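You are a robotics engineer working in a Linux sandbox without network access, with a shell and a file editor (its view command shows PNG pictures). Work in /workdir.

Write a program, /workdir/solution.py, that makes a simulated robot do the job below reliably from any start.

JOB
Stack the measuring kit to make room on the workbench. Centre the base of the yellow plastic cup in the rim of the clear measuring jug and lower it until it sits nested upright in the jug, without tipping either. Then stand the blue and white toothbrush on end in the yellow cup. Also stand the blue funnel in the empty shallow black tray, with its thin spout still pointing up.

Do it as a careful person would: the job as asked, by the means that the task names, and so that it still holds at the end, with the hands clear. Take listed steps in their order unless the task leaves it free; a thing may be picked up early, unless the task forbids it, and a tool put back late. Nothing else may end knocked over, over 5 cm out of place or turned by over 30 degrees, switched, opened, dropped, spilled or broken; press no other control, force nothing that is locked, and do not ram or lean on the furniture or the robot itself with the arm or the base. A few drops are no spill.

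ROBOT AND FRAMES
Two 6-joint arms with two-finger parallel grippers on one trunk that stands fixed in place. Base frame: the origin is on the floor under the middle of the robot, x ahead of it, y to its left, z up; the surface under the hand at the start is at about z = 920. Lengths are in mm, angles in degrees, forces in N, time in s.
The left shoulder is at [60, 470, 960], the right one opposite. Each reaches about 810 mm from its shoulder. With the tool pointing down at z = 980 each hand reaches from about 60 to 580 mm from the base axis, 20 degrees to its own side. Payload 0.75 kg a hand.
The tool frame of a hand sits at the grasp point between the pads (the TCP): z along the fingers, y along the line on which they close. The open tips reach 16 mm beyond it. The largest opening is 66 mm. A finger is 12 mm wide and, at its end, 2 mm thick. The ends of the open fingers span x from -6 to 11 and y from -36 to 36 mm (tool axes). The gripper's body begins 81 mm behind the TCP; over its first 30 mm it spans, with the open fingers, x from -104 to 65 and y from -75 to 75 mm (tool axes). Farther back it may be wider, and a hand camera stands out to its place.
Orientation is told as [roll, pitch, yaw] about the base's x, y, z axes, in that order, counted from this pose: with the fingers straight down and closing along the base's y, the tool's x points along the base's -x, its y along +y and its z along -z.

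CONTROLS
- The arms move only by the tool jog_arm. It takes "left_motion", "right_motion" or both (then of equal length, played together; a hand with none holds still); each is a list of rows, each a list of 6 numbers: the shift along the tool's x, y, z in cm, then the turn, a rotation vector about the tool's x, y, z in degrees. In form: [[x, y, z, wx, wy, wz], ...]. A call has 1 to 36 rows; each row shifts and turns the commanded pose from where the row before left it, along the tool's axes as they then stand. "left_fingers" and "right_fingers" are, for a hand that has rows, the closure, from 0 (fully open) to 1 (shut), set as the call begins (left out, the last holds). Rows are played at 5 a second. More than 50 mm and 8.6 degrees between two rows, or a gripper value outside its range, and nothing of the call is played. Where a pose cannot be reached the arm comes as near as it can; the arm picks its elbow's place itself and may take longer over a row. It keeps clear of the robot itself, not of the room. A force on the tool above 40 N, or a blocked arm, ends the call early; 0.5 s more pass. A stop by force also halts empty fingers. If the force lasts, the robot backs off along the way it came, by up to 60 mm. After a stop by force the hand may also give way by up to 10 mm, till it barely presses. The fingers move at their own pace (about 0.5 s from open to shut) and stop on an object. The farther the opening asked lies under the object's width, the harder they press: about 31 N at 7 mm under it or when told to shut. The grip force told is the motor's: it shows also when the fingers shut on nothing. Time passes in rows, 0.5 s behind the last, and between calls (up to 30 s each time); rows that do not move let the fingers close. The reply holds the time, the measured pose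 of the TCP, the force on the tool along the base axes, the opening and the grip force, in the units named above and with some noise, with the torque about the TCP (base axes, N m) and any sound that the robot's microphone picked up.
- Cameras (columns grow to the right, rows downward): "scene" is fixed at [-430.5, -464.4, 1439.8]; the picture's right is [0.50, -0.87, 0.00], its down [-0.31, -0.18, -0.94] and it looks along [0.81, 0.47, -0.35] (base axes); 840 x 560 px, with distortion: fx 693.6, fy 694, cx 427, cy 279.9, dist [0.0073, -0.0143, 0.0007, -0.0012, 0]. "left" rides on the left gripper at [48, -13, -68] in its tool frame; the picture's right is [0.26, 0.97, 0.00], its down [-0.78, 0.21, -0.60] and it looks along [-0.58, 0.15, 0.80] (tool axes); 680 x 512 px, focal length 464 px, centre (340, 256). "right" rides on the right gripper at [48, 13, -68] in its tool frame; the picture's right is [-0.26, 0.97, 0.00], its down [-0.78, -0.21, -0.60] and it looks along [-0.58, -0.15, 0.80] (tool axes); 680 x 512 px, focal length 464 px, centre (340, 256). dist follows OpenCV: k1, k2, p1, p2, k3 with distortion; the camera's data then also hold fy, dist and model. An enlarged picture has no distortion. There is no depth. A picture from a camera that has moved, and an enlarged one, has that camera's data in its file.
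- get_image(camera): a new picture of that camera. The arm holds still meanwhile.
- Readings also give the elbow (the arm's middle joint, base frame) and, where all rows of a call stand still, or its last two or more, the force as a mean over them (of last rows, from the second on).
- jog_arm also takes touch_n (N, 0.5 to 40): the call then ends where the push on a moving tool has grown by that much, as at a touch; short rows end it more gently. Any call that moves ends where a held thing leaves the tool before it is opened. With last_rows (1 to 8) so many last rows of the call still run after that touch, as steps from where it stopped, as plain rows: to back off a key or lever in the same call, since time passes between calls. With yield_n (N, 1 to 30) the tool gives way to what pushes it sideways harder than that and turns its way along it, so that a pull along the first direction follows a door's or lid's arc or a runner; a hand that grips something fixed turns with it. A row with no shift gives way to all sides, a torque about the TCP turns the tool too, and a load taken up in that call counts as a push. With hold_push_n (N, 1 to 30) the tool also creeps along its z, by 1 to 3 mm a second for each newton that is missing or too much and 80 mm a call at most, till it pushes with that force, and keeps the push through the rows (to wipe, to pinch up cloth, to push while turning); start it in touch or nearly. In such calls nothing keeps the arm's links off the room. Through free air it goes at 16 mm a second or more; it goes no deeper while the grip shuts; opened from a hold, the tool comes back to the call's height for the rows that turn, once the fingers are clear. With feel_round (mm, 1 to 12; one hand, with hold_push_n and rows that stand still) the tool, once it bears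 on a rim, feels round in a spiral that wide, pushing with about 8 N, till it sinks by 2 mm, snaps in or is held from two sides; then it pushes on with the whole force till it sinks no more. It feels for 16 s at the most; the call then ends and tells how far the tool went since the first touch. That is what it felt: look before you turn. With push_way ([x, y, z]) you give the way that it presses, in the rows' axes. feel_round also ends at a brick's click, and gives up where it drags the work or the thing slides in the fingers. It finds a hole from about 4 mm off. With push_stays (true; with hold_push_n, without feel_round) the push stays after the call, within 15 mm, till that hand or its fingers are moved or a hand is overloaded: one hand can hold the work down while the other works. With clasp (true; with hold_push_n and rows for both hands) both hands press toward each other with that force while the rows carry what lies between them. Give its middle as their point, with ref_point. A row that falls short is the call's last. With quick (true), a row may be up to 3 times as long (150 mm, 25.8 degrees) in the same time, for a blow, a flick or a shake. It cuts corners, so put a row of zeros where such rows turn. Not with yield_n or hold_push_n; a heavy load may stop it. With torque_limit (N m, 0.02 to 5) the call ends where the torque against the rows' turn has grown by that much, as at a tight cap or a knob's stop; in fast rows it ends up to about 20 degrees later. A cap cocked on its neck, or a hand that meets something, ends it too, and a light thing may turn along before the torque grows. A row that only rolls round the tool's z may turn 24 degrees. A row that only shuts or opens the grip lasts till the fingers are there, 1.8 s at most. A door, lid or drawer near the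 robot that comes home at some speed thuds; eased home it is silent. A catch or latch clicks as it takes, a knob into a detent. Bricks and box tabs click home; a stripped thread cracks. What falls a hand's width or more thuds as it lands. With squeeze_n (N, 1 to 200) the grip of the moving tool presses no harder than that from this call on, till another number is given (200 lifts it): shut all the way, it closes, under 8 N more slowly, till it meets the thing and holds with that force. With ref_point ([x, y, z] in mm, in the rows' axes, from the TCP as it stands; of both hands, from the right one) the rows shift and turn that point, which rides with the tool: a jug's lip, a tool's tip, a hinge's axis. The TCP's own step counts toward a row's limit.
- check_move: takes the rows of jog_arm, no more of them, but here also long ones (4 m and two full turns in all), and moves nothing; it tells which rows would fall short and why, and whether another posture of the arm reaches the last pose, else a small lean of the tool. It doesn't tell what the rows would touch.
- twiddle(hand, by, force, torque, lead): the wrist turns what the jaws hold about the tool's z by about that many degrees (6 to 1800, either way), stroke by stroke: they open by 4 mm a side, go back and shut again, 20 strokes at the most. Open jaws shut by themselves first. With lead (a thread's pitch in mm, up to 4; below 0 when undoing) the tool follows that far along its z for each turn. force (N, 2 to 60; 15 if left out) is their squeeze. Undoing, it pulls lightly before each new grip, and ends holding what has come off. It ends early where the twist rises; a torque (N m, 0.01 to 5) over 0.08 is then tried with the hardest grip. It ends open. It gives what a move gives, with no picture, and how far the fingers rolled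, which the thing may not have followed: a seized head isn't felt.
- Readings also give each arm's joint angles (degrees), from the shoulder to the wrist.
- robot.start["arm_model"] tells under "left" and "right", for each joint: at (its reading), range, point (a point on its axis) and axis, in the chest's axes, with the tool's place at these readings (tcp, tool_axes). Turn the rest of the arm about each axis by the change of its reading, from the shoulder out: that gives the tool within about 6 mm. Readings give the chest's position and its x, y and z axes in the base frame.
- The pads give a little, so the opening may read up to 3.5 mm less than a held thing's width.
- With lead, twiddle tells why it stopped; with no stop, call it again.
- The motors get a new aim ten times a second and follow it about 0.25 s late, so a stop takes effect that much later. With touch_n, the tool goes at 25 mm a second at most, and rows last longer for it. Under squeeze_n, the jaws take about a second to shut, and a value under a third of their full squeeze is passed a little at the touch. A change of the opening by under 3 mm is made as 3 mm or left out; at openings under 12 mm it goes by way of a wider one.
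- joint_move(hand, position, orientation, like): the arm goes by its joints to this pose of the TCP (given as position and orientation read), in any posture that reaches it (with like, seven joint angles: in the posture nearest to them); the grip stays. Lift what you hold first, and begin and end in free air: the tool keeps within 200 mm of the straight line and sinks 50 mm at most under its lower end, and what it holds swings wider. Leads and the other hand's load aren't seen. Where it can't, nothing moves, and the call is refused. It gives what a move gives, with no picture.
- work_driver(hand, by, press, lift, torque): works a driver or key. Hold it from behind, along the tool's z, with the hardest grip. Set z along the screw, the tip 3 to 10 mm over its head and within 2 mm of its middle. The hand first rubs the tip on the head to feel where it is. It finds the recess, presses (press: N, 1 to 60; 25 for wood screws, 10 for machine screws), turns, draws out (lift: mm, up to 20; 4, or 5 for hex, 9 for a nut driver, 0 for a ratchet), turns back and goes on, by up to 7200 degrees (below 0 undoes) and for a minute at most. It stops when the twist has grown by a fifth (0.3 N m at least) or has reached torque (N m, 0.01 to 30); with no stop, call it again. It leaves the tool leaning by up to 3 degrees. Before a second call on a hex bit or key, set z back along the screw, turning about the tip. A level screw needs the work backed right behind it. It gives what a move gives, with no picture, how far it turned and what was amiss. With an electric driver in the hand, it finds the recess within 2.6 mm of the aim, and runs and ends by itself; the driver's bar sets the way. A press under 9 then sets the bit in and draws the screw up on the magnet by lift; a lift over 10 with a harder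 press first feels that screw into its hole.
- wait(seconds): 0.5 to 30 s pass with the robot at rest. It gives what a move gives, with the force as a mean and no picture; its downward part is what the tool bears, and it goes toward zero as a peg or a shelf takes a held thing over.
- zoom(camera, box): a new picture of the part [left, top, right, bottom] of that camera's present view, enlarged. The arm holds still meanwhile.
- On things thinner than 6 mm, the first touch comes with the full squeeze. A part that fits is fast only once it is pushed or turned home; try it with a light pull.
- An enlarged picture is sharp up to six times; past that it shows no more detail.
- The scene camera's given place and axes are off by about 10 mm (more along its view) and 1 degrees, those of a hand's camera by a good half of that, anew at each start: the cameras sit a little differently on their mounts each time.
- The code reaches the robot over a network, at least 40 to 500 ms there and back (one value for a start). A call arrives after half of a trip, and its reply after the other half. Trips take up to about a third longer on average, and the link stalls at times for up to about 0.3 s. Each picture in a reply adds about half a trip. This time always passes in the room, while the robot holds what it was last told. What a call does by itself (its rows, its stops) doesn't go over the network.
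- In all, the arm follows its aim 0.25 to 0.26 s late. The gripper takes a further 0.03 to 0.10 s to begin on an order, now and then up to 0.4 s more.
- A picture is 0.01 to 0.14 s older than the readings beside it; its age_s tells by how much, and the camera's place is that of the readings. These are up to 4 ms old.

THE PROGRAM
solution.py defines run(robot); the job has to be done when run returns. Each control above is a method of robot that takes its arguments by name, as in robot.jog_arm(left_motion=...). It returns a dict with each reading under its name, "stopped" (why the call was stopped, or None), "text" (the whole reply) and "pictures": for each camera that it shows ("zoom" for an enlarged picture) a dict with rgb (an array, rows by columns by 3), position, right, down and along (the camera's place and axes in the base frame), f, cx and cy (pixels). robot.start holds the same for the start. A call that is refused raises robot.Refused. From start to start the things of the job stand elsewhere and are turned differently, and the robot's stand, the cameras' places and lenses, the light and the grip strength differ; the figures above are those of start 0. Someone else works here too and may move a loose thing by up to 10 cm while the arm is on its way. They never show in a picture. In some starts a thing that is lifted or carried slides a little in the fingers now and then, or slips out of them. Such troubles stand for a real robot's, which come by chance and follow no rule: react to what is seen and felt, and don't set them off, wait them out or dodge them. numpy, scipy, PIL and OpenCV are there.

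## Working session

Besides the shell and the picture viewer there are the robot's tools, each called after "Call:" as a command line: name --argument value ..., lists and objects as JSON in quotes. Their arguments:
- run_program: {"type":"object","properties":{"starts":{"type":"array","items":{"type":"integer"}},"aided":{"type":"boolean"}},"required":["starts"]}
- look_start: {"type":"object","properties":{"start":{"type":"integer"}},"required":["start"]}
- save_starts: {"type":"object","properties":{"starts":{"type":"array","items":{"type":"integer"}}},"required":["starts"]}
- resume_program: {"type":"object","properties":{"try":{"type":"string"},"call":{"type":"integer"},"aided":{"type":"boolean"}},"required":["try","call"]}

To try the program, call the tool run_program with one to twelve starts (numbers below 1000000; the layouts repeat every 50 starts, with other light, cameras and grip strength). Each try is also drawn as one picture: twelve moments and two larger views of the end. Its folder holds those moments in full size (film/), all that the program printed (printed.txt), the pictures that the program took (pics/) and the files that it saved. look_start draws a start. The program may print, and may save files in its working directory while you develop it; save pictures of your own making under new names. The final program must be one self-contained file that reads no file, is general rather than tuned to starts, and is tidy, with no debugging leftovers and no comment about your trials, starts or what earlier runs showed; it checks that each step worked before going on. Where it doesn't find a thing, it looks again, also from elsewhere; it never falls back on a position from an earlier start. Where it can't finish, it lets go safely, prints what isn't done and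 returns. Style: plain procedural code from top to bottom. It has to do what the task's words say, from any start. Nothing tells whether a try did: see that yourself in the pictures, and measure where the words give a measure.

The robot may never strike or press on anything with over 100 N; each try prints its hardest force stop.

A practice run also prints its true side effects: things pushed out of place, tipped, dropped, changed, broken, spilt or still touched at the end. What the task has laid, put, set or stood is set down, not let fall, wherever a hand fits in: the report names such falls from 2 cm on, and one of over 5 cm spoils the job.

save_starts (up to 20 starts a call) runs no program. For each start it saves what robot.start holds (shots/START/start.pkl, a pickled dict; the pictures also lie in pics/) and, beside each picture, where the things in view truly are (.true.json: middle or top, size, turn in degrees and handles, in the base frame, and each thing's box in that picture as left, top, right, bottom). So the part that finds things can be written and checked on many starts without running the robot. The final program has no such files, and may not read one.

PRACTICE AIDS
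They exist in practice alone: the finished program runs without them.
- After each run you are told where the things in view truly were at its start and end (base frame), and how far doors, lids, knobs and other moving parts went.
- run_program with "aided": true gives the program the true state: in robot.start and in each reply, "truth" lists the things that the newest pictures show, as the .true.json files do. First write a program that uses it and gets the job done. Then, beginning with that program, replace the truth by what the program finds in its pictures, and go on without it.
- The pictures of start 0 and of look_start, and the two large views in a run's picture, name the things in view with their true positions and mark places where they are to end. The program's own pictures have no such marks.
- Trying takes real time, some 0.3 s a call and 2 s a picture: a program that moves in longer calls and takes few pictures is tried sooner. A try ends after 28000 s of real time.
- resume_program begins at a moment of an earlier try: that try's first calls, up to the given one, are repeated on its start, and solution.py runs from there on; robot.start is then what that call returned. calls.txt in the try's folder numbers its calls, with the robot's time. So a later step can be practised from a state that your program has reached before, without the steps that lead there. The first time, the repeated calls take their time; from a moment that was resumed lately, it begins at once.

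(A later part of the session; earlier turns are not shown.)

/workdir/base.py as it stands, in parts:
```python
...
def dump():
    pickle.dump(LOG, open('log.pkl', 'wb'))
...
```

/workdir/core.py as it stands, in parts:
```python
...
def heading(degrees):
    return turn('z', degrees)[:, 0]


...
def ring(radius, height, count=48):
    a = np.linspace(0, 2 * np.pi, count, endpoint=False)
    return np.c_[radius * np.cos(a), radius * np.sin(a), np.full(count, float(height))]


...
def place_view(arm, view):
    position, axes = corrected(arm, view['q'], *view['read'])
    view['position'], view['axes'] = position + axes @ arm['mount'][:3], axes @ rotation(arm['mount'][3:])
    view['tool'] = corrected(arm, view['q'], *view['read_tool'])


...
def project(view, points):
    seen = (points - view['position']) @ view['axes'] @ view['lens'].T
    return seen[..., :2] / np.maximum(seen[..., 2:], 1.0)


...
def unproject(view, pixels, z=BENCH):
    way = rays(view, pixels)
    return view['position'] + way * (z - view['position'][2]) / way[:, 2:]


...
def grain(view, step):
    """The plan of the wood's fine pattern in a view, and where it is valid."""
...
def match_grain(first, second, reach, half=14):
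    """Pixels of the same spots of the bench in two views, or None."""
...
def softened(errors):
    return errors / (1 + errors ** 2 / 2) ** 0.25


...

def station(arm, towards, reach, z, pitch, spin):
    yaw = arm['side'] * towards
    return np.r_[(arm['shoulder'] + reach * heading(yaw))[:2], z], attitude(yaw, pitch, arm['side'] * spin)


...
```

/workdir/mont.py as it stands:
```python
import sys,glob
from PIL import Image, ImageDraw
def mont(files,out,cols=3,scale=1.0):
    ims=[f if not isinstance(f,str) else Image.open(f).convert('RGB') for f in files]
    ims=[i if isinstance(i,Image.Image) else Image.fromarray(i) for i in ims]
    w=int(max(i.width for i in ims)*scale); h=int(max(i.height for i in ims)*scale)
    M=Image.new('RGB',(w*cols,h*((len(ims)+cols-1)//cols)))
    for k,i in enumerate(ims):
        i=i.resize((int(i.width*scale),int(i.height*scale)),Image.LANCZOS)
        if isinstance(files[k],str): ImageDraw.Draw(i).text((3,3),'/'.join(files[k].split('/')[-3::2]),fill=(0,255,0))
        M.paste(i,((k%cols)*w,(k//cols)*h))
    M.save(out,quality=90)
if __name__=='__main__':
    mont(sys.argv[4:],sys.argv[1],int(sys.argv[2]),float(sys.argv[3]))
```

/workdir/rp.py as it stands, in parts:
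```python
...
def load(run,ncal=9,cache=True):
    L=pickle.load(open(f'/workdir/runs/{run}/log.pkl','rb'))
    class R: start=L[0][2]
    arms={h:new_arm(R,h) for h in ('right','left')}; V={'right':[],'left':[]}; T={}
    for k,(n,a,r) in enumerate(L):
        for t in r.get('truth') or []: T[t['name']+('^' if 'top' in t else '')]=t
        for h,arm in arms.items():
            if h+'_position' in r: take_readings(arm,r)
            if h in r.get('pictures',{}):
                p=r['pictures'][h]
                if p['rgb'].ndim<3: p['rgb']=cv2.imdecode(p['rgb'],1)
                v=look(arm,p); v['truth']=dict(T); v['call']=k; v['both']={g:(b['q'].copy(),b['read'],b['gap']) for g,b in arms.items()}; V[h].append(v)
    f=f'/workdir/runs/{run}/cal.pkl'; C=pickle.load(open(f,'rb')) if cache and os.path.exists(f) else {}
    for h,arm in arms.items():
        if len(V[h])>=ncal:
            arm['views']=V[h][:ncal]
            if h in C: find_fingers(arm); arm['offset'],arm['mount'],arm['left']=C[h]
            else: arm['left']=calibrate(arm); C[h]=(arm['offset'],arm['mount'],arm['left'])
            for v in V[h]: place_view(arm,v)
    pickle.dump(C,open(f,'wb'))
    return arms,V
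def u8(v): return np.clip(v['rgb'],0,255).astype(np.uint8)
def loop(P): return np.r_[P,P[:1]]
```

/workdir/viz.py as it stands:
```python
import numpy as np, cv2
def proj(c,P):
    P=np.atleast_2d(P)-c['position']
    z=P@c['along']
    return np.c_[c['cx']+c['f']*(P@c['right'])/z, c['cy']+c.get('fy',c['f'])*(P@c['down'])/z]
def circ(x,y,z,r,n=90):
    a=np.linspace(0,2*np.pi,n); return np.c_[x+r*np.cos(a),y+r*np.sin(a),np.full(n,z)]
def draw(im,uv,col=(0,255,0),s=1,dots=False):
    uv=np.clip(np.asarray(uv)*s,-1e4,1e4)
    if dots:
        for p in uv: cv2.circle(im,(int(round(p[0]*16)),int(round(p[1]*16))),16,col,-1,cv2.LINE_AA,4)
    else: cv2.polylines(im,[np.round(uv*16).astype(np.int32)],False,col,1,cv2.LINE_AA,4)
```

Call:
run_program --starts '[0,1,2,3,5,7,9,11,13,15,16,17]' --aided true

```text
start 0: the program ran to its end; ended at 70 s after 45 calls; force stops 0; side effects: none; picture: runs/008_start0/film.png
truly, at the start (base frame, mm): plastic cup middle [450.0, -270.0, 970.0], turned -90.0 degrees; jug top [411.0, -86.0, 924.0], turned 126.0 degrees; cleaning toothbrush middle [332.0, -357.0, 928.0], turned 171.0 degrees; beaker top [450.0, -270.0, 924.0], turned -90.0 degrees; funnel middle [376.0, 361.0, 982.0], turned 55.0 degrees; draining tray top [404.0, 136.0, 922.0], turned 88.0 degrees; hex key middle [350.0, -490.0, 922.0], turned -10.0 degrees; usb stick middle [490.0, -510.0, 924.0], turned -30.0 degrees; wet cube middle [570.0, -480.0, 939.0], turned -70.0 degrees; wet pawn middle [570.0, -400.0, 949.0], turned -90.0 degrees; smudged paper towel middle [374.0, -736.0, 922.0], its own corners [[278.0, -563.0, 923.0], [208.0, -832.0, 896.0], [470.0, -909.0, 923.0], [547.0, -640.0, 923.0]], 100% lying open; drip tray middle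 [630.0, -440.0, 929.0], turned -90.0 degrees; washer start key middle [619.0, -275.0, 966.0], slid to -0.0 (shut 0.0, open 2.0); silicone mat middle [418.0, -797.0, 921.0], its own corners [[270.0, -557.0, 921.0], [254.0, -1026.0, 921.0], [566.0, -1037.0, 921.0], [582.0, -568.0, 921.0]], 100% lying open; draining tray middle [404.0, 136.0, 929.0], turned 88.0 degrees; curing box door middle [624.0, 203.0, 1113.0], turned to 0.0 degrees (shut 0.0, open 110.0)
truly, at the end (base frame, mm): plastic cup middle [450.0, -270.0, 970.0], turned -90.0 degrees; jug top [411.0, -86.0, 924.0], turned 126.0 degrees; cleaning toothbrush middle [332.0, -357.0, 928.0], turned 171.0 degrees; beaker top [450.0, -270.0, 924.0], turned -90.0 degrees; funnel middle [376.0, 361.0, 982.0], turned 55.0 degrees; draining tray top [404.0, 136.0, 922.0], turned 88.0 degrees; measuring jug middle [402.0, -74.0, 992.0], turned 126.0 degrees; draining tray middle [404.0, 136.0, 929.0], turned 88.0 degrees; washer timer dial middle [608.0, -205.0, 966.0], turned to 0.0 degrees (shut 0.0, open 180.0); washed rook middle [560.0, 10.0, 949.0], turned -90.0 degrees; curing box door middle [624.0, 203.0, 1113.0], turned to 0.0 degrees (shut 0.0, open 110.0); tongs middle [560.0, 179.0, 935.0], turned -90.0 degrees; washer start key middle [619.0, -275.0, 966.0], slid to -0.0 (shut 0.0, open 2.0); wash tub lid middle [760.0, -191.0, 1152.0], turned -90.0 degrees; washed pawn middle [635.0, 10.0, 945.0], turned -90.0 degrees; curing box timer dial middle [608.0, 195.0, 966.0], turned to 0.0 degrees (shut 0.0, open 180.0)
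truly, parts that move: washer start key slides from 0 (shut) to 2 (open) mm: -0 at the start, -0 to -0 on the way, -0 at the end; curing box door turns from 0 (shut) to 110 (open) degrees: 0 at the start, 0 to 0 on the way, 0 at the end; washer timer dial turns from 0 (shut) to 180 (open) degrees: 0 at the start, 0 to 0 on the way, 0 at the end; curing box timer dial turns from 0 (shut) to 180 (open) degrees: 0 at the start, 0 to 0 on the way, 0 at the end; curing box start key slides from 0 (shut) to 2 (open) mm: -0 at the start, -0 to -0 on the way, -0 at the end

start 1: the program ran to its end; ended at 80 s after 45 calls; force stops 0; side effects: none; picture: runs/008_start1/film.png
truly, at the start (base frame, mm): plastic cup middle [406.0, -346.0, 970.0], turned -2.0 degrees; cleaning toothbrush middle [309.0, -407.0, 928.0], turned -97.0 degrees; beaker top [406.0, -346.0, 924.0], turned -2.0 degrees; funnel middle [424.0, 325.0, 982.0], turned -25.0 degrees; draining tray top [427.0, 121.0, 922.0], turned -103.0 degrees; hex key middle [350.0, -540.0, 922.0], turned -10.0 degrees; usb stick middle [490.0, -560.0, 924.0], turned -30.0 degrees; wet pawn middle [570.0, -450.0, 949.0], turned -90.0 degrees; wet cube middle [570.0, -530.0, 939.0], turned -70.0 degrees; washer start key middle [619.0, -325.0, 966.0], slid to -0.0 (shut 0.0, open 2.0); smudged paper towel middle [374.0, -786.0, 922.0], its own corners [[278.0, -613.0, 923.0], [208.0, -882.0, 896.0], [470.0, -959.0, 923.0], [547.0, -690.0, 923.0]], 100% lying open; drip tray middle [630.0, -490.0, 929.0], turned -90.0 degrees; washer timer dial middle [608.0, -255.0, 966.0], turned to 0.0 degrees (shut 0.0, open 180.0); wet tower middle [670.0, -530.0, 960.0], turned -30.0 degrees; measuring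 jug middle [440.0, -104.0, 992.0], turned -87.0 degrees; wet bracket middle [670.0, -450.0, 946.0], turned -50.0 degrees
truly, at the end (base frame, mm): plastic cup middle [406.0, -346.0, 970.0], turned -2.0 degrees; jug top [439.0, -89.0, 924.0], turned -87.0 degrees; cleaning toothbrush middle [309.0, -407.0, 928.0], turned -97.0 degrees; beaker top [406.0, -346.0, 924.0], turned -2.0 degrees; funnel middle [424.0, 325.0, 982.0], turned -25.0 degrees; draining tray top [427.0, 121.0, 922.0], turned -103.0 degrees; measuring jug middle [440.0, -104.0, 992.0], turned -87.0 degrees; draining tray middle [427.0, 121.0, 929.0], turned -103.0 degrees; washed rook middle [560.0, -40.0, 949.0], turned -90.0 degrees; curing box door middle [624.0, 153.0, 1113.0], turned to 0.0 degrees (shut 0.0, open 110.0); washer timer dial middle [608.0, -255.0, 966.0], turned to 0.0 degrees (shut 0.0, open 180.0); tongs middle [560.0, 129.0, 935.0], turned -90.0 degrees; washed pawn middle [635.0, -40.0, 945.0], turned -90.0 degrees; curing box timer dial middle [608.0, 145.0, 966.0], turned to 0.0 degrees (shut 0.0, open 180.0); curing box start key middle [619.0, 75.0, 966.0], slid to -0.0 (shut 0.0, open 2.0); wash tub lid middle [760.0, -241.0, 1152.0], turned -90.0 degrees
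truly, parts that move: washer start key slides from 0 (shut) to 2 (open) mm: -0 at the start, -0 to -0 on the way, -0 at the end; washer timer dial turns from 0 (shut) to 180 (open) degrees: 0 at the start, 0 to 0 on the way, 0 at the end; curing box door turns from 0 (shut) to 110 (open) degrees: 0 at the start, 0 to 0 on the way, 0 at the end; curing box start key slides from 0 (shut) to 2 (open) mm: -0 at the start, -0 to -0 on the way, -0 at the end; curing box timer dial turns from 0 (shut) to 180 (open) degrees: 0 at the start, 0 to 0 on the way, 0 at the end

start 2: the program ran to its end; ended at 77 s after 45 calls; force stops 0; side effects: none; picture: runs/008_start2/film.png
truly, at the start (base frame, mm): plastic cup middle [523.0, -278.0, 970.0], turned -90.0 degrees; jug top [563.0, -148.0, 924.0], turned 177.0 degrees; cleaning toothbrush middle [454.0, -350.0, 928.0], turned 7.0 degrees; beaker top [523.0, -278.0, 924.0], turned -90.0 degrees; funnel middle [531.0, 362.0, 982.0], turned -158.0 degrees; draining tray top [501.0, 128.0, 922.0], turned 86.0 degrees; hex key middle [450.0, -490.0, 922.0], turned -10.0 degrees; usb stick middle [590.0, -510.0, 924.0], turned -30.0 degrees; smudged paper towel middle [474.0, -736.0, 922.0], its own corners [[378.0, -563.0, 923.0], [308.0, -832.0, 896.0], [570.0, -909.0, 923.0], [647.0, -640.0, 923.0]], 100% lying open; wet cube middle [670.0, -480.0, 939.0], turned -70.0 degrees; wet pawn middle [670.0, -400.0, 949.0], turned -90.0 degrees; measuring jug middle [548.0, -147.0, 992.0], turned 177.0 degrees
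truly, at the end (base frame, mm): plastic cup middle [523.0, -278.0, 970.0], turned -90.0 degrees; jug top [563.0, -148.0, 924.0], turned 177.0 degrees; cleaning toothbrush middle [454.0, -350.0, 928.0], turned 7.0 degrees; beaker top [523.0, -278.0, 924.0], turned -90.0 degrees; funnel middle [531.0, 362.0, 982.0], turned -158.0 degrees; draining tray top [501.0, 128.0, 922.0], turned 86.0 degrees; measuring jug middle [548.0, -147.0, 992.0], turned 177.0 degrees; draining tray middle [501.0, 128.0, 929.0], turned 86.0 degrees; washer timer dial middle [708.0, -205.0, 966.0], turned to 0.0 degrees (shut 0.0, open 180.0); washer start key middle [719.0, -275.0, 966.0], slid to -0.0 (shut 0.0, open 2.0); washed rook middle [660.0, 10.0, 949.0], turned -90.0 degrees; wash tub lid middle [860.0, -191.0, 1152.0], turned -90.0 degrees; curing box door middle [724.0, 203.0, 1113.0], turned to 0.0 degrees (shut 0.0, open 110.0); wash basket middle [860.0, -190.0, 1068.0], turned -90.0 degrees; wash tub middle [860.0, -190.0, 1073.0], turned -90.0 degrees; wet pawn middle [670.0, -400.0, 949.0], turned -90.0 degrees
truly, parts that move: washer timer dial turns from 0 (shut) to 180 (open) degrees: 0 at the start, 0 to 0 on the way, 0 at the end; washer start key slides from 0 (shut) to 2 (open) mm: -0 at the start, -0 to -0 on the way, -0 at the end; curing box door turns from 0 (shut) to 110 (open) degrees: 0 at the start, 0 to 0 on the way, 0 at the end; curing box timer dial turns from 0 (shut) to 180 (open) degrees: 0 at the start, 0 to 0 on the way, 0 at the end; curing box start key slides from 0 (shut) to 2 (open) mm: -0 at the start, -0 to -0 on the way, -0 at the end

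start 3: the program ran to its end; ended at 69 s after 45 calls; force stops 0; side effects: none; picture: runs/008_start3/film.png
truly, at the start (base frame, mm): plastic cup middle [437.0, -271.0, 970.0], turned -119.0 degrees; jug top [357.0, -50.0, 924.0], turned 105.0 degrees; cleaning toothbrush middle [313.0, -267.0, 928.0], turned -120.0 degrees; beaker top [437.0, -271.0, 924.0], turned -119.0 degrees; funnel middle [378.0, 418.0, 982.0], turned -114.0 degrees; draining tray top [335.0, 221.0, 922.0], turned 88.0 degrees; hex key middle [350.0, -440.0, 922.0], turned -10.0 degrees; usb stick middle [490.0, -460.0, 924.0], turned -30.0 degrees; smudged paper towel middle [374.0, -686.0, 922.0], its own corners [[278.0, -513.0, 923.0], [208.0, -782.0, 896.0], [470.0, -859.0, 923.0], [547.0, -590.0, 923.0]], 100% lying open; draining tray middle [335.0, 221.0, 929.0], turned 88.0 degrees; wet cube middle [570.0, -430.0, 939.0], turned -70.0 degrees; wet pawn middle [570.0, -350.0, 949.0], turned -90.0 degrees; silicone mat middle [418.0, -747.0, 921.0], its own corners [[270.0, -507.0, 921.0], [254.0, -976.0, 921.0], [566.0, -987.0, 921.0], [582.0, -518.0, 921.0]], 100% lying open; curing box door middle [624.0, 253.0, 1113.0], turned to 0.0 degrees (shut 0.0, open 110.0); stained paper towel middle [402.0, -790.0, 923.0], its own corners [[275.0, -643.0, 923.0], [260.0, -923.0, 923.0], [529.0, -937.0, 923.0], [544.0, -657.0, 923.0]], 100% lying open; drip tray middle [630.0, -390.0, 929.0], turned -90.0 degrees
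truly, at the end (base frame, mm): plastic cup middle [437.0, -271.0, 970.0], turned -119.0 degrees; jug top [357.0, -50.0, 924.0], turned 105.0 degrees; cleaning toothbrush middle [313.0, -267.0, 928.0], turned -120.0 degrees; beaker top [437.0, -271.0, 924.0], turned -119.0 degrees; funnel middle [378.0, 418.0, 982.0], turned -114.0 degrees; draining tray top [335.0, 221.0, 922.0], turned 88.0 degrees; measuring jug middle [353.0, -36.0, 992.0], turned 105.0 degrees; draining tray middle [335.0, 221.0, 929.0], turned 88.0 degrees; washer timer dial middle [608.0, -155.0, 966.0], turned to 0.0 degrees (shut 0.0, open 180.0); washed rook middle [560.0, 60.0, 949.0], turned -90.0 degrees; washer start key middle [619.0, -225.0, 966.0], slid to -0.0 (shut 0.0, open 2.0); curing box door middle [624.0, 253.0, 1113.0], turned to 0.0 degrees (shut 0.0, open 110.0); tongs middle [560.0, 229.0, 935.0], turned -90.0 degrees; washed pawn middle [635.0, 60.0, 945.0], turned -90.0 degrees; wash tub lid middle [760.0, -141.0, 1152.0], turned -90.0 degrees; wet pawn middle [570.0, -350.0, 949.0], turned -90.0 degrees
truly, parts that move: curing box door turns from 0 (shut) to 110 (open) degrees: 0 at the start, 0 to 0 on the way, 0 at the end; washer timer dial turns from 0 (shut) to 180 (open) degrees: 0 at the start, 0 to 0 on the way, 0 at the end; washer start key slides from 0 (shut) to 2 (open) mm: -0 at the start, -0 to -0 on the way, -0 at the end; curing box timer dial turns from 0 (shut) to 180 (open) degrees: 0 at the start, 0 to 0 on the way, 0 at the end; curing box start key slides from 0 (shut) to 2 (open) mm: -0 at the start, -0 to -0 on the way, -0 at the end

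start 5: the program ran to its end; ended at 65 s after 45 calls; force stops 0; side effects: none; picture: runs/008_start5/film.png
truly, at the start (base frame, mm): plastic cup middle [530.0, -247.0, 970.0], turned 13.0 degrees; cleaning toothbrush middle [353.0, -371.0, 928.0], turned 134.0 degrees; beaker top [530.0, -247.0, 924.0], turned 13.0 degrees; funnel middle [475.0, 308.0, 982.0], turned 178.0 degrees; draining tray top [450.0, 120.0, 922.0], turned -90.0 degrees; hex key middle [400.0, -540.0, 922.0], turned -10.0 degrees; usb stick middle [540.0, -560.0, 924.0], turned -30.0 degrees; wet pawn middle [620.0, -450.0, 949.0], turned -90.0 degrees; wet cube middle [620.0, -530.0, 939.0], turned -70.0 degrees; smudged paper towel middle [424.0, -786.0, 922.0], its own corners [[328.0, -613.0, 923.0], [258.0, -882.0, 896.0], [520.0, -959.0, 923.0], [597.0, -690.0, 923.0]], 100% lying open; washer start key middle [669.0, -325.0, 966.0], slid to -0.0 (shut 0.0, open 2.0); draining tray middle [450.0, 120.0, 929.0], turned -90.0 degrees; drip tray middle [680.0, -490.0, 929.0], turned -90.0 degrees
truly, at the end (base frame, mm): plastic cup middle [530.0, -247.0, 970.0], turned 13.0 degrees; jug top [398.0, -65.0, 924.0], turned -16.0 degrees; cleaning toothbrush middle [353.0, -371.0, 928.0], turned 134.0 degrees; beaker top [530.0, -247.0, 924.0], turned 13.0 degrees; funnel middle [475.0, 308.0, 982.0], turned 178.0 degrees; draining tray top [450.0, 120.0, 922.0], turned -90.0 degrees; measuring jug middle [412.0, -69.0, 992.0], turned -16.0 degrees; draining tray middle [450.0, 120.0, 929.0], turned -90.0 degrees; washed rook middle [610.0, -40.0, 949.0], turned -90.0 degrees; curing box door middle [674.0, 153.0, 1113.0], turned to 0.0 degrees (shut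 0.0, open 110.0); washer timer dial middle [658.0, -255.0, 966.0], turned to 0.0 degrees (shut 0.0, open 180.0); washed pawn middle [685.0, -40.0, 945.0], turned -90.0 degrees; curing box start key middle [669.0, 75.0, 966.0], slid to -0.0 (shut 0.0, open 2.0); tongs middle [610.0, 129.0, 935.0], turned -90.0 degrees; curing box timer dial middle [658.0, 145.0, 966.0], turned to 0.0 degrees (shut 0.0, open 180.0); washer start key middle [669.0, -325.0, 966.0], slid to -0.0 (shut 0.0, open 2.0)
truly, parts that move: washer start key slides from 0 (shut) to 2 (open) mm: -0 at the start, -0 to -0 on the way, -0 at the end; washer timer dial turns from 0 (shut) to 180 (open) degrees: 0 at the start, 0 to 0 on the way, 0 at the end; curing box door turns from 0 (shut) to 110 (open) degrees: 0 at the start, 0 to 0 on the way, 0 at the end; curing box timer dial turns from 0 (shut) to 180 (open) degrees: 0 at the start, 0 to 0 on the way, 0 at the end; curing box start key slides from 0 (shut) to 2 (open) mm: -0 at the start, -0 to -0 on the way, -0 at the end

start 7: the program ran to its end; ended at 66 s after 45 calls; force stops 0; side effects: none; picture: runs/008_start7/film.png
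truly, at the start (base frame, mm): plastic cup middle [510.0, -212.0, 970.0], turned -29.0 degrees; jug top [356.0, -109.0, 924.0], turned 88.0 degrees; cleaning toothbrush middle [385.0, -423.0, 928.0], turned -159.0 degrees; beaker top [510.0, -212.0, 924.0], turned -29.0 degrees; funnel middle [505.0, 453.0, 982.0], turned -107.0 degrees; draining tray top [401.0, 110.0, 922.0], turned 76.0 degrees; hex key middle [350.0, -490.0, 922.0], turned -10.0 degrees; usb stick middle [490.0, -510.0, 924.0], turned -30.0 degrees; wet cube middle [570.0, -480.0, 939.0], turned -70.0 degrees; wet pawn middle [570.0, -400.0, 949.0], turned -90.0 degrees; smudged paper towel middle [374.0, -736.0, 922.0], its own corners [[278.0, -563.0, 923.0], [208.0, -832.0, 896.0], [470.0, -909.0, 923.0], [547.0, -640.0, 923.0]], 100% lying open; drip tray middle [630.0, -440.0, 929.0], turned -90.0 degrees; measuring jug middle [357.0, -94.0, 992.0], turned 88.0 degrees; washer start key middle [619.0, -275.0, 966.0], slid to -0.0 (shut 0.0, open 2.0); silicone mat middle [418.0, -797.0, 921.0], its own corners [[270.0, -557.0, 921.0], [254.0, -1026.0, 921.0], [566.0, -1037.0, 921.0], [582.0, -568.0, 921.0]], 100% lying open; curing box door middle [624.0, 203.0, 1113.0], turned to 0.0 degrees (shut 0.0, open 110.0)
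truly, at the end (base frame, mm): plastic cup middle [510.0, -212.0, 970.0], turned -29.0 degrees; jug top [356.0, -109.0, 924.0], turned 88.0 degrees; cleaning toothbrush middle [385.0, -423.0, 928.0], turned -159.0 degrees; beaker top [510.0, -212.0, 924.0], turned -29.0 degrees; funnel middle [505.0, 453.0, 982.0], turned -107.0 degrees; draining tray top [401.0, 110.0, 922.0], turned 76.0 degrees; measuring jug middle [357.0, -94.0, 992.0], turned 88.0 degrees; draining tray middle [401.0, 110.0, 929.0], turned 76.0 degrees; washer timer dial middle [608.0, -205.0, 966.0], turned to 0.0 degrees (shut 0.0, open 180.0); washed rook middle [560.0, 10.0, 949.0], turned -90.0 degrees; washer start key middle [619.0, -275.0, 966.0], slid to -0.0 (shut 0.0, open 2.0); curing box door middle [624.0, 203.0, 1113.0], turned to 0.0 degrees (shut 0.0, open 110.0); tongs middle [560.0, 179.0, 935.0], turned -90.0 degrees; washed pawn middle [635.0, 10.0, 945.0], turned -90.0 degrees; curing box timer dial middle [608.0, 195.0, 966.0], turned to 0.0 degrees (shut 0.0, open 180.0); curing box start key middle [619.0, 125.0, 966.0], slid to -0.0 (shut 0.0, open 2.0)
truly, parts that move: washer start key slides from 0 (shut) to 2 (open) mm: -0 at the start, -0 to -0 on the way, -0 at the end; curing box door turns from 0 (shut) to 110 (open) degrees: 0 at the start, 0 to 0 on the way, 0 at the end; washer timer dial turns from 0 (shut) to 180 (open) degrees: 0 at the start, 0 to 0 on the way, 0 at the end; curing box timer dial turns from 0 (shut) to 180 (open) degrees: 0 at the start, 0 to 0 on the way, 0 at the end; curing box start key slides from 0 (shut) to 2 (open) mm: -0 at the start, -0 to -0 on the way, -0 at the end

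start 9: the program ran to its end; ended at 74 s after 45 calls; force stops 0; side effects: none; picture: runs/008_start9/film.png
truly, at the start (base frame, mm): plastic cup middle [448.0, -340.0, 970.0], turned 172.0 degrees; jug top [409.0, -45.0, 924.0], turned 128.0 degrees; cleaning toothbrush middle [307.0, -276.0, 928.0], turned -40.0 degrees; beaker top [448.0, -340.0, 924.0], turned 172.0 degrees; funnel middle [416.0, 542.0, 982.0], turned 94.0 degrees; draining tray top [410.0, 181.0, 922.0], turned 99.0 degrees; hex key middle [350.0, -440.0, 922.0], turned -10.0 degrees; usb stick middle [490.0, -460.0, 924.0], turned -30.0 degrees; smudged paper towel middle [374.0, -686.0, 922.0], its own corners [[278.0, -513.0, 923.0], [208.0, -782.0, 896.0], [470.0, -859.0, 923.0], [547.0, -590.0, 923.0]], 100% lying open; wet cube middle [570.0, -430.0, 939.0], turned -70.0 degrees; wet pawn middle [570.0, -350.0, 949.0], turned -90.0 degrees; silicone mat middle [418.0, -747.0, 921.0], its own corners [[270.0, -507.0, 921.0], [254.0, -976.0, 921.0], [566.0, -987.0, 921.0], [582.0, -518.0, 921.0]], 100% lying open; draining tray middle [410.0, 181.0, 929.0], turned 99.0 degrees; curing box door middle [624.0, 253.0, 1113.0], turned to 0.0 degrees (shut 0.0, open 110.0); stained paper towel middle [402.0, -790.0, 923.0], its own corners [[275.0, -643.0, 923.0], [260.0, -923.0, 923.0], [529.0, -937.0, 923.0], [544.0, -657.0, 923.0]], 100% lying open; drip tray middle [630.0, -390.0, 929.0], turned -90.0 degrees
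truly, at the end (base frame, mm): plastic cup middle [448.0, -340.0, 970.0], turned 172.0 degrees; jug top [409.0, -45.0, 924.0], turned 128.0 degrees; cleaning toothbrush middle [307.0, -276.0, 928.0], turned -40.0 degrees; beaker top [448.0, -340.0, 924.0], turned 172.0 degrees; funnel middle [416.0, 542.0, 982.0], turned 94.0 degrees; draining tray top [410.0, 181.0, 922.0], turned 99.0 degrees; measuring jug middle [400.0, -33.0, 992.0], turned 128.0 degrees; draining tray middle [410.0, 181.0, 929.0], turned 99.0 degrees; washer timer dial middle [608.0, -155.0, 966.0], turned to 0.0 degrees (shut 0.0, open 180.0); washed rook middle [560.0, 60.0, 949.0], turned -90.0 degrees; washer start key middle [619.0, -225.0, 966.0], slid to -0.0 (shut 0.0, open 2.0); curing box door middle [624.0, 253.0, 1113.0], turned to 0.0 degrees (shut 0.0, open 110.0); tongs middle [560.0, 229.0, 935.0], turned -90.0 degrees; wash tub lid middle [760.0, -141.0, 1152.0], turned -90.0 degrees; washed pawn middle [635.0, 60.0, 945.0], turned -90.0 degrees; curing box timer dial middle [608.0, 245.0, 966.0], turned to 0.0 degrees (shut 0.0, open 180.0)
truly, parts that move: curing box door turns from 0 (shut) to 110 (open) degrees: 0 at the start, 0 to 0 on the way, 0 at the end; curing box timer dial turns from 0 (shut) to 180 (open) degrees: 0 at the start, 0 to 0 on the way, 0 at the end; washer start key slides from 0 (shut) to 2 (open) mm: -0 at the start, -0 to -0 on the way, -0 at the end; washer timer dial turns from 0 (shut) to 180 (open) degrees: 0 at the start, 0 to 0 on the way, 0 at the end; curing box start key slides from 0 (shut) to 2 (open) mm: -0 at the start, -0 to -0 on the way, -0 at the end

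start 11: the program ran to its end; ended at 73 s after 45 calls; force stops 0; side effects: none; picture: runs/008_start11/film.png
truly, at the start (base frame, mm): plastic cup middle [447.0, -359.0, 970.0], turned 131.0 degrees; jug top [343.0, -91.0, 924.0], turned 43.0 degrees; cleaning toothbrush middle [326.0, -345.0, 928.0], turned -71.0 degrees; funnel middle [453.0, 459.0, 982.0], turned 172.0 degrees; draining tray top [342.0, 157.0, 922.0], turned -10.0 degrees; hex key middle [350.0, -490.0, 922.0], turned -10.0 degrees; usb stick middle [490.0, -510.0, 924.0], turned -30.0 degrees; wet cube middle [570.0, -480.0, 939.0], turned -70.0 degrees; wet pawn middle [570.0, -400.0, 949.0], turned -90.0 degrees; smudged paper towel middle [374.0, -736.0, 922.0], its own corners [[278.0, -563.0, 923.0], [208.0, -832.0, 896.0], [470.0, -909.0, 923.0], [547.0, -640.0, 923.0]], 100% lying open; draining tray middle [342.0, 157.0, 929.0], turned -10.0 degrees; drip tray middle [630.0, -440.0, 929.0], turned -90.0 degrees; washer start key middle [619.0, -275.0, 966.0], slid to -0.0 (shut 0.0, open 2.0); measuring jug middle [354.0, -81.0, 992.0], turned 43.0 degrees; silicone mat middle [418.0, -797.0, 921.0], its own corners [[270.0, -557.0, 921.0], [254.0, -1026.0, 921.0], [566.0, -1037.0, 921.0], [582.0, -568.0, 921.0]], 100% lying open; curing box door middle [624.0, 203.0, 1113.0], turned to 0.0 degrees (shut 0.0, open 110.0)
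truly, at the end (base frame, mm): plastic cup middle [447.0, -359.0, 970.0], turned 131.0 degrees; jug top [343.0, -91.0, 924.0], turned 43.0 degrees; cleaning toothbrush middle [326.0, -345.0, 928.0], turned -71.0 degrees; funnel middle [453.0, 459.0, 982.0], turned 172.0 degrees; draining tray top [342.0, 157.0, 922.0], turned -10.0 degrees; measuring jug middle [354.0, -81.0, 992.0], turned 43.0 degrees; draining tray middle [342.0, 157.0, 929.0], turned -10.0 degrees; washed rook middle [560.0, 10.0, 949.0], turned -90.0 degrees; washer timer dial middle [608.0, -205.0, 966.0], turned to 0.0 degrees (shut 0.0, open 180.0); curing box door middle [624.0, 203.0, 1113.0], turned to 0.0 degrees (shut 0.0, open 110.0); tongs middle [560.0, 179.0, 935.0], turned -90.0 degrees; washer start key middle [619.0, -275.0, 966.0], slid to -0.0 (shut 0.0, open 2.0); curing box timer dial middle [608.0, 195.0, 966.0], turned to 0.0 degrees (shut 0.0, open 180.0); washed pawn middle [635.0, 10.0, 945.0], turned -90.0 degrees; curing box start key middle [619.0, 125.0, 966.0], slid to -0.0 (shut 0.0, open 2.0); wash tub lid middle [760.0, -191.0, 1152.0], turned -90.0 degrees
truly, parts that move: washer start key slides from 0 (shut) to 2 (open) mm: -0 at the start, -0 to -0 on the way, -0 at the end; curing box door turns from 0 (shut) to 110 (open) degrees: 0 at the start, 0 to 0 on the way, 0 at the end; washer timer dial turns from 0 (shut) to 180 (open) degrees: 0 at the start, 0 to 0 on the way, 0 at the end; curing box timer dial turns from 0 (shut) to 180 (open) degrees: 0 at the start, 0 to 0 on the way, 0 at the end; curing box start key slides from 0 (shut) to 2 (open) mm: -0 at the start, -0 to -0 on the way, -0 at the end

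start 13: the program ran to its end; ended at 70 s after 45 calls; force stops 0; side effects: none; picture: runs/008_start13/film.png
truly, at the start (base frame, mm): plastic cup middle [502.0, -355.0, 970.0], turned -74.0 degrees; jug top [427.0, -103.0, 924.0], turned 123.0 degrees; cleaning toothbrush middle [370.0, -320.0, 928.0], turned -54.0 degrees; beaker top [502.0, -355.0, 924.0], turned -74.0 degrees; funnel middle [394.0, 440.0, 982.0], turned -121.0 degrees; hex key middle [400.0, -440.0, 922.0], turned -10.0 degrees; usb stick middle [540.0, -460.0, 924.0], turned -30.0 degrees; smudged paper towel middle [424.0, -686.0, 922.0], its own corners [[328.0, -513.0, 923.0], [258.0, -782.0, 896.0], [520.0, -859.0, 923.0], [597.0, -590.0, 923.0]], 100% lying open; wet cube middle [620.0, -430.0, 939.0], turned -70.0 degrees; draining tray middle [425.0, 169.0, 929.0], turned -119.0 degrees; silicone mat middle [468.0, -747.0, 921.0], its own corners [[320.0, -507.0, 921.0], [304.0, -976.0, 921.0], [616.0, -987.0, 921.0], [632.0, -518.0, 921.0]], 100% lying open; wet pawn middle [620.0, -350.0, 949.0], turned -90.0 degrees; stained paper towel middle [452.0, -790.0, 923.0], its own corners [[325.0, -643.0, 923.0], [310.0, -923.0, 923.0], [579.0, -937.0, 923.0], [594.0, -657.0, 923.0]], 100% lying open; measuring jug middle [419.0, -91.0, 992.0], turned 123.0 degrees; curing box door middle [674.0, 253.0, 1113.0], turned to 0.0 degrees (shut 0.0, open 110.0); tongs middle [610.0, 229.0, 935.0], turned -90.0 degrees
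truly, at the end (base frame, mm): plastic cup middle [502.0, -355.0, 970.0], turned -74.0 degrees; jug top [427.0, -103.0, 924.0], turned 123.0 degrees; cleaning toothbrush middle [370.0, -320.0, 928.0], turned -54.0 degrees; beaker top [502.0, -355.0, 924.0], turned -74.0 degrees; funnel middle [394.0, 440.0, 982.0], turned -121.0 degrees; draining tray top [425.0, 169.0, 922.0], turned -119.0 degrees; measuring jug middle [419.0, -91.0, 992.0], turned 123.0 degrees; draining tray middle [425.0, 169.0, 929.0], turned -119.0 degrees; washer timer dial middle [658.0, -155.0, 966.0], turned to 0.0 degrees (shut 0.0, open 180.0); washer start key middle [669.0, -225.0, 966.0], slid to -0.0 (shut 0.0, open 2.0); washed rook middle [610.0, 60.0, 949.0], turned -90.0 degrees; wash tub lid middle [810.0, -141.0, 1152.0], turned -90.0 degrees; curing box door middle [674.0, 253.0, 1113.0], turned to 0.0 degrees (shut 0.0, open 110.0); wet pawn middle [620.0, -350.0, 949.0], turned -90.0 degrees; tongs middle [610.0, 229.0, 935.0], turned -90.0 degrees; curing box start key middle [669.0, 175.0, 966.0], slid to -0.0 (shut 0.0, open 2.0)
truly, parts that move: curing box door turns from 0 (shut) to 110 (open) degrees: 0 at the start, 0 to 0 on the way, 0 at the end; washer timer dial turns from 0 (shut) to 180 (open) degrees: 0 at the start, 0 to 0 on the way, 0 at the end; washer start key slides from 0 (shut) to 2 (open) mm: -0 at the start, -0 to -0 on the way, -0 at the end; curing box timer dial turns from 0 (shut) to 180 (open) degrees: 0 at the start, 0 to 0 on the way, 0 at the end; curing box start key slides from 0 (shut) to 2 (open) mm: -0 at the start, -0 to -0 on the way, -0 at the end

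start 15: the program ran to its end; ended at 82 s after 45 calls; force stops 0; side effects: none; picture: runs/008_start15/film.png
truly, at the start (base frame, mm): plastic cup middle [529.0, -330.0, 970.0], turned 16.0 degrees; cleaning toothbrush middle [391.0, -366.0, 928.0], turned 99.0 degrees; beaker top [529.0, -330.0, 924.0], turned 16.0 degrees; funnel middle [548.0, 392.0, 982.0], turned 108.0 degrees; draining tray top [468.0, 110.0, 922.0], turned -19.0 degrees; hex key middle [400.0, -540.0, 922.0], turned -10.0 degrees; usb stick middle [540.0, -560.0, 924.0], turned -30.0 degrees; measuring jug middle [382.0, -146.0, 992.0], turned -159.0 degrees; wet pawn middle [620.0, -450.0, 949.0], turned -90.0 degrees; wet cube middle [620.0, -530.0, 939.0], turned -70.0 degrees; smudged paper towel middle [424.0, -786.0, 922.0], its own corners [[328.0, -613.0, 923.0], [258.0, -882.0, 896.0], [520.0, -959.0, 923.0], [597.0, -690.0, 923.0]], 100% lying open; washer start key middle [669.0, -325.0, 966.0], slid to -0.0 (shut 0.0, open 2.0); drip tray middle [680.0, -490.0, 929.0], turned -90.0 degrees
truly, at the end (base frame, mm): plastic cup middle [529.0, -330.0, 970.0], turned 16.0 degrees; jug top [396.0, -141.0, 924.0], turned -159.0 degrees; cleaning toothbrush middle [391.0, -366.0, 928.0], turned 99.0 degrees; beaker top [529.0, -330.0, 924.0], turned 16.0 degrees; funnel middle [548.0, 392.0, 982.0], turned 108.0 degrees; draining tray top [468.0, 110.0, 922.0], turned -19.0 degrees; measuring jug middle [382.0, -146.0, 992.0], turned -159.0 degrees; draining tray middle [468.0, 110.0, 929.0], turned -19.0 degrees; washed rook middle [610.0, -40.0, 949.0], turned -90.0 degrees; washer timer dial middle [658.0, -255.0, 966.0], turned to 0.0 degrees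 (shut 0.0, open 180.0); curing box door middle [674.0, 153.0, 1113.0], turned to 0.0 degrees (shut 0.0, open 110.0); washer start key middle [669.0, -325.0, 966.0], slid to -0.0 (shut 0.0, open 2.0); tongs middle [610.0, 129.0, 935.0], turned -90.0 degrees; washed pawn middle [685.0, -40.0, 945.0], turned -90.0 degrees; curing box timer dial middle [658.0, 145.0, 966.0], turned to 0.0 degrees (shut 0.0, open 180.0); curing box start key middle [669.0, 75.0, 966.0], slid to -0.0 (shut 0.0, open 2.0)
truly, parts that move: washer start key slides from 0 (shut) to 2 (open) mm: -0 at the start, -0 to -0 on the way, -0 at the end; washer timer dial turns from 0 (shut) to 180 (open) degrees: 0 at the start, 0 to 0 on the way, 0 at the end; curing box door turns from 0 (shut) to 110 (open) degrees: 0 at the start, 0 to 0 on the way, 0 at the end; curing box timer dial turns from 0 (shut) to 180 (open) degrees: 0 at the start, 0 to 0 on the way, 0 at the end; curing box start key slides from 0 (shut) to 2 (open) mm: -0 at the start, -0 to -0 on the way, -0 at the end

start 16: the program ran to its end; ended at 69 s after 45 calls; force stops 0; side effects: none; picture: runs/008_start16/film.png
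truly, at the start (base frame, mm): plastic cup middle [610.0, -386.0, 970.0], turned -76.0 degrees; jug top [534.0, -214.0, 924.0], turned -8.0 degrees; cleaning toothbrush middle [464.0, -426.0, 928.0], turned 34.0 degrees; beaker top [610.0, -386.0, 924.0], turned -76.0 degrees; funnel middle [502.0, 436.0, 982.0], turned 122.0 degrees; draining tray top [529.0, 107.0, 922.0], turned 92.0 degrees; hex key middle [500.0, -540.0, 922.0], turned -10.0 degrees; measuring jug middle [548.0, -216.0, 992.0], turned -8.0 degrees; usb stick middle [640.0, -560.0, 924.0], turned -30.0 degrees
truly, at the end (base frame, mm): plastic cup middle [610.0, -386.0, 970.0], turned -76.0 degrees; jug top [534.0, -214.0, 924.0], turned -8.0 degrees; cleaning toothbrush middle [464.0, -426.0, 928.0], turned 34.0 degrees; beaker top [610.0, -386.0, 924.0], turned -76.0 degrees; funnel middle [502.0, 436.0, 982.0], turned 122.0 degrees; draining tray top [529.0, 107.0, 922.0], turned 92.0 degrees; measuring jug middle [548.0, -216.0, 992.0], turned -8.0 degrees; draining tray middle [529.0, 107.0, 929.0], turned 92.0 degrees; washer timer dial middle [758.0, -255.0, 966.0], turned to 0.0 degrees (shut 0.0, open 180.0); washer start key middle [769.0, -325.0, 966.0], slid to -0.0 (shut 0.0, open 2.0); washed rook middle [710.0, -40.0, 949.0], turned -90.0 degrees; wash tub lid middle [910.0, -241.0, 1152.0], turned -90.0 degrees; wet pawn middle [720.0, -450.0, 949.0], turned -90.0 degrees; curing box door middle [774.0, 153.0, 1113.0], turned to 0.0 degrees (shut 0.0, open 110.0); tongs middle [710.0, 129.0, 935.0], turned -90.0 degrees; wash basket middle [910.0, -240.0, 1068.0], turned -90.0 degrees
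truly, parts that move: curing box door turns from 0 (shut) to 110 (open) degrees: 0 at the start, 0 to 0 on the way, 0 at the end; curing box timer dial turns from 0 (shut) to 180 (open) degrees: 0 at the start, 0 to 0 on the way, 0 at the end; washer start key slides from 0 (shut) to 2 (open) mm: -0 at the start, -0 to -0 on the way, -0 at the end; washer timer dial turns from 0 (shut) to 180 (open) degrees: 0 at the start, 0 to 0 on the way, 0 at the end

start 17: the program ran to its end; ended at 85 s after 45 calls; force stops 0; side effects: none; picture: runs/008_start17/film.png
truly, at the start (base frame, mm): plastic cup middle [431.0, -274.0, 970.0], turned 68.0 degrees; jug top [395.0, -9.0, 924.0], turned 52.0 degrees; cleaning toothbrush middle [309.0, -310.0, 928.0], turned -57.0 degrees; beaker top [431.0, -274.0, 924.0], turned 68.0 degrees; funnel middle [344.0, 499.0, 982.0], turned 9.0 degrees; draining tray top [328.0, 243.0, 922.0], turned -105.0 degrees; hex key middle [350.0, -440.0, 922.0], turned -10.0 degrees; usb stick middle [490.0, -460.0, 924.0], turned -30.0 degrees; draining tray middle [328.0, 243.0, 929.0], turned -105.0 degrees; smudged paper towel middle [374.0, -686.0, 922.0], its own corners [[278.0, -513.0, 923.0], [208.0, -782.0, 896.0], [470.0, -859.0, 923.0], [547.0, -590.0, 923.0]], 100% lying open; wet cube middle [570.0, -430.0, 939.0], turned -70.0 degrees; wet pawn middle [570.0, -350.0, 949.0], turned -90.0 degrees; silicone mat middle [418.0, -747.0, 921.0], its own corners [[270.0, -507.0, 921.0], [254.0, -976.0, 921.0], [566.0, -987.0, 921.0], [582.0, -518.0, 921.0]], 100% lying open; curing box door middle [624.0, 253.0, 1113.0], turned to 0.0 degrees (shut 0.0, open 110.0); stained paper towel middle [402.0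, -790.0, 923.0], its own corners [[275.0, -643.0, 923.0], [260.0, -923.0, 923.0], [529.0, -937.0, 923.0], [544.0, -657.0, 923.0]], 100% lying open; drip tray middle [630.0, -390.0, 929.0], turned -90.0 degrees
truly, at the end (base frame, mm): plastic cup middle [431.0, -274.0, 970.0], turned 68.0 degrees; jug top [395.0, -9.0, 924.0], turned 52.0 degrees; cleaning toothbrush middle [309.0, -310.0, 928.0], turned -57.0 degrees; beaker top [431.0, -274.0, 924.0], turned 68.0 degrees; funnel middle [344.0, 499.0, 982.0], turned 9.0 degrees; draining tray top [328.0, 243.0, 922.0], turned -105.0 degrees; measuring jug middle [404.0, 3.0, 992.0], turned 52.0 degrees; draining tray middle [328.0, 243.0, 929.0], turned -105.0 degrees; washed rook middle [560.0, 60.0, 949.0], turned -90.0 degrees; washer timer dial middle [608.0, -155.0, 966.0], turned to 0.0 degrees (shut 0.0, open 180.0); curing box door middle [624.0, 253.0, 1113.0], turned to 0.0 degrees (shut 0.0, open 110.0); washer start key middle [619.0, -225.0, 966.0], slid to -0.0 (shut 0.0, open 2.0); washed pawn middle [635.0, 60.0, 945.0], turned -90.0 degrees; tongs middle [560.0, 229.0, 935.0], turned -90.0 degrees; wash tub lid middle [760.0, -141.0, 1152.0], turned -90.0 degrees; curing box start key middle [619.0, 175.0, 966.0], slid to -0.0 (shut 0.0, open 2.0)
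truly, parts that move: curing box door turns from 0 (shut) to 110 (open) degrees: 0 at the start, 0 to 0 on the way, 0 at the end; washer start key slides from 0 (shut) to 2 (open) mm: -0 at the start, -0 to -0 on the way, -0 at the end; washer timer dial turns from 0 (shut) to 180 (open) degrees: 0 at the start, 0 to 0 on the way, 0 at the end; curing box timer dial turns from 0 (shut) to 180 (open) degrees: 0 at the start, 0 to 0 on the way, 0 at the end; curing box start key slides from 0 (shut) to 2 (open) mm: -0 at the start, -0 to -0 on the way, -0 at the end
```

```bash
cd /workdir; python3 - <<'E'
s=open('core.py').read()
s=s.replace('''def station(arm,''','''def link(right, left):
    """Fit both base joints' offsets so that the two arms agree on the bench between them."""
    grains = [[grain(view, 1.3) for view in arm['views']] for arm in (right, left)]
    matches = [(a, b, *found) for a, first in zip(right['views'], grains[0]) for b, second in zip(left['views'], grains[1])
               if (found := match_grain(first, second, 24))]

    def errors(x):
        right['offset'][0], left['offset'][0] = x
        for view in right['views'] + left['views']:
            place_view(view['arm'], view)
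        apart = [(unproject(a, p) - unproject(b, q))[:, :2].ravel() for a, b, p, q in matches]
        return np.r_[x, softened(np.concatenate([[]] + apart))]

    errors(least_squares(errors, np.zeros(2)).x)
    return len(matches)


def station(arm,''')
open('core.py','w').write(s)
s=open('rp.py').read()
s=s.replace("""    pickle.dump(C,open(f,'wb'))""","""    if len(C)==2:
        C['link']=link(arms['right'],arms['left'])
        for h,arm in arms.items():
            for v in V[h]: place_view(arm,v)
    arms['right']['link']=C.get('link')
    pickle.dump(C,open(f,'wb'))""")
s+='''
S8=[0,1,2,3,5,7,9,11,13,15,16,17]
def tru(v,n):
    t=v['truth'][n]; return np.array(t.get('centre',t.get('top'))),t.get('yaw')
'''
open('rp.py','w').write(s)
E
cat > t.py <<'E'
from rp import *
ims=[]
for s in S8:
    arms,V=load(f'008_start{s}')
    print(s,arms['right']['link'],*[f"{a['left']:.2f} {a['offset']} {a['mount']}" for a in arms.values()])
    v=V['right'][11]; im=u8(v); j,y=tru(v,'jug^'); j[2]=920
    draw(im,project(v,loop(ring(60,145))+j)[::2],dots=True); draw(im,project(v,loop(ring(50,0))+j)[::2],dots=True); draw(im,project(v,j+[0,0,135]+np.outer([70,101],heading(y))),dots=True)
    ims.append(im[:380,100:620])
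mont(ims,'v/a.jpg',3,1)
E
time python3 t.py
```

```text
0 49 0.21 [-0.8 -0.3  0.5  1.7  1.1  3.4] [-3.2  1.1 -4.   0.1 -0.2  0.3] 0.21 [-0.5  0.2 -0.1  1.   1.2  1.7] [-0.9  2.2 -4.3 -0.5  0.3  0. ]
1 49 0.20 [-0.5 -0.6  1.1  1.7 -0.8 -4.3] [-4.1  0.1  1.7 -1.1  0.1 -0.2] 0.19 [ 0.2  0.   0.  -0.8  0.7 -1.1] [ 4.9  2.   2.8 -0.  -0.4 -0.6]
2 46 0.20 [-0.3 -0.1  0.3 -0.7  0.7  1.6] [ -1.6   6.9 -12.8  -1.   -0.3   0.3] 0.26 [ 0.4  0.   0.2 -2.6 -2.5 -1.7] [-3.5  0.6 -6.   0.3  0.2 -0.7]
3 52 0.25 [-0.9 -0.  -0.3  1.4 -0.1 -1.3] [ 1.9 -6.2  3.2 -0.2  0.7  0.5] 0.32 [-0.  -0.3  0.2 -0.1 -2.   3.4] [ 2.4 -0.4  6.8  0.4 -0.3 -0. ]
5 40 0.26 [ 0.9  0.5 -0.9 -2.5  1.9 -1.5] [ 4.3  7.1 -0.6  0.2  0.5  0. ] 0.22 [ 0.9 -0.1  0.1 -2.1  1.1  2.2] [ 2.1  2.9  1.7 -0.2 -0.3 -0.1]
7 48 0.27 [-0.3  0.4 -0.8 -0.7  2.8 -1.9] [-0.8 -1.  13.4  0.2  0.2  0.6] 0.22 [ 0.   0.  -0.1 -0.6  0.   6. ] [-3.5  2.2 -1.8 -0.2 -0.2  0.3]
9 47 0.27 [-0.9 -0.4  0.8  2.3 -0.  -1.6] [-7.4  5.  -5.4 -0.4 -0.2  0.8] 0.26 [-1.  -0.   0.3  2.6  0.1 -0.9] [-5.4 -5.1 -0.4 -0.6  0.  -0.5]
11 48 0.22 [-0.8  0.2 -0.3  2.4  0.4  1.9] [2.1 5.5 1.5 0.1 0.1 0.9] 0.21 [-1.   0.1  0.1  2.4 -0.5 -3.3] [ 5.1 -0.6 -6.  -0.   0.3  0. ]
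13 53 0.19 [ 0.7  0.   0.1 -0.9 -3.5 -0.1] [ -2.2  -1.6 -10.5  -0.4  -0.3  -0. ] 0.16 [ 0.7  0.3 -0.2 -0.8 -1.  -1.7] [ 2.6 -3.3 -8.3  1.   0.6 -0.1]
15 45 0.23 [-0.9 -0.1 -0.   1.6  0.9 -0.7] [-0.7  5.6 -6.4 -0.4  0.   0.2] 0.22 [-0.2 -0.  -0.2  0.4 -0.1  2.4] [  0.6  -4.6 -15.6  -0.   -0.1  -0.4]
16 52 0.24 [ 1.1  0.4 -0.3 -4.2 -0.3  3.1] [-2.1  6.2 -2.9 -0.1  0.4 -0.5] 0.22 [ 0.4 -0.3  0.2 -1.8 -2.2 -1.1] [ 4.4 -4.  -1.2 -0.   0.  -0.1]
17 46 0.23 [-0.6 -0.1 -0.1  2.   2.4  0.4] [  2.2  -2.9 -12.6  -0.5  -0.4   0.1] 0.28 [ 1.4 -0.5  0.8 -3.7  2.1 -2.4] [-0.3 -6.4 -5.3 -0.1  0.2 -0.2]
real	1m16.691s
user	1m30.791s
sys	0m2.336s
```

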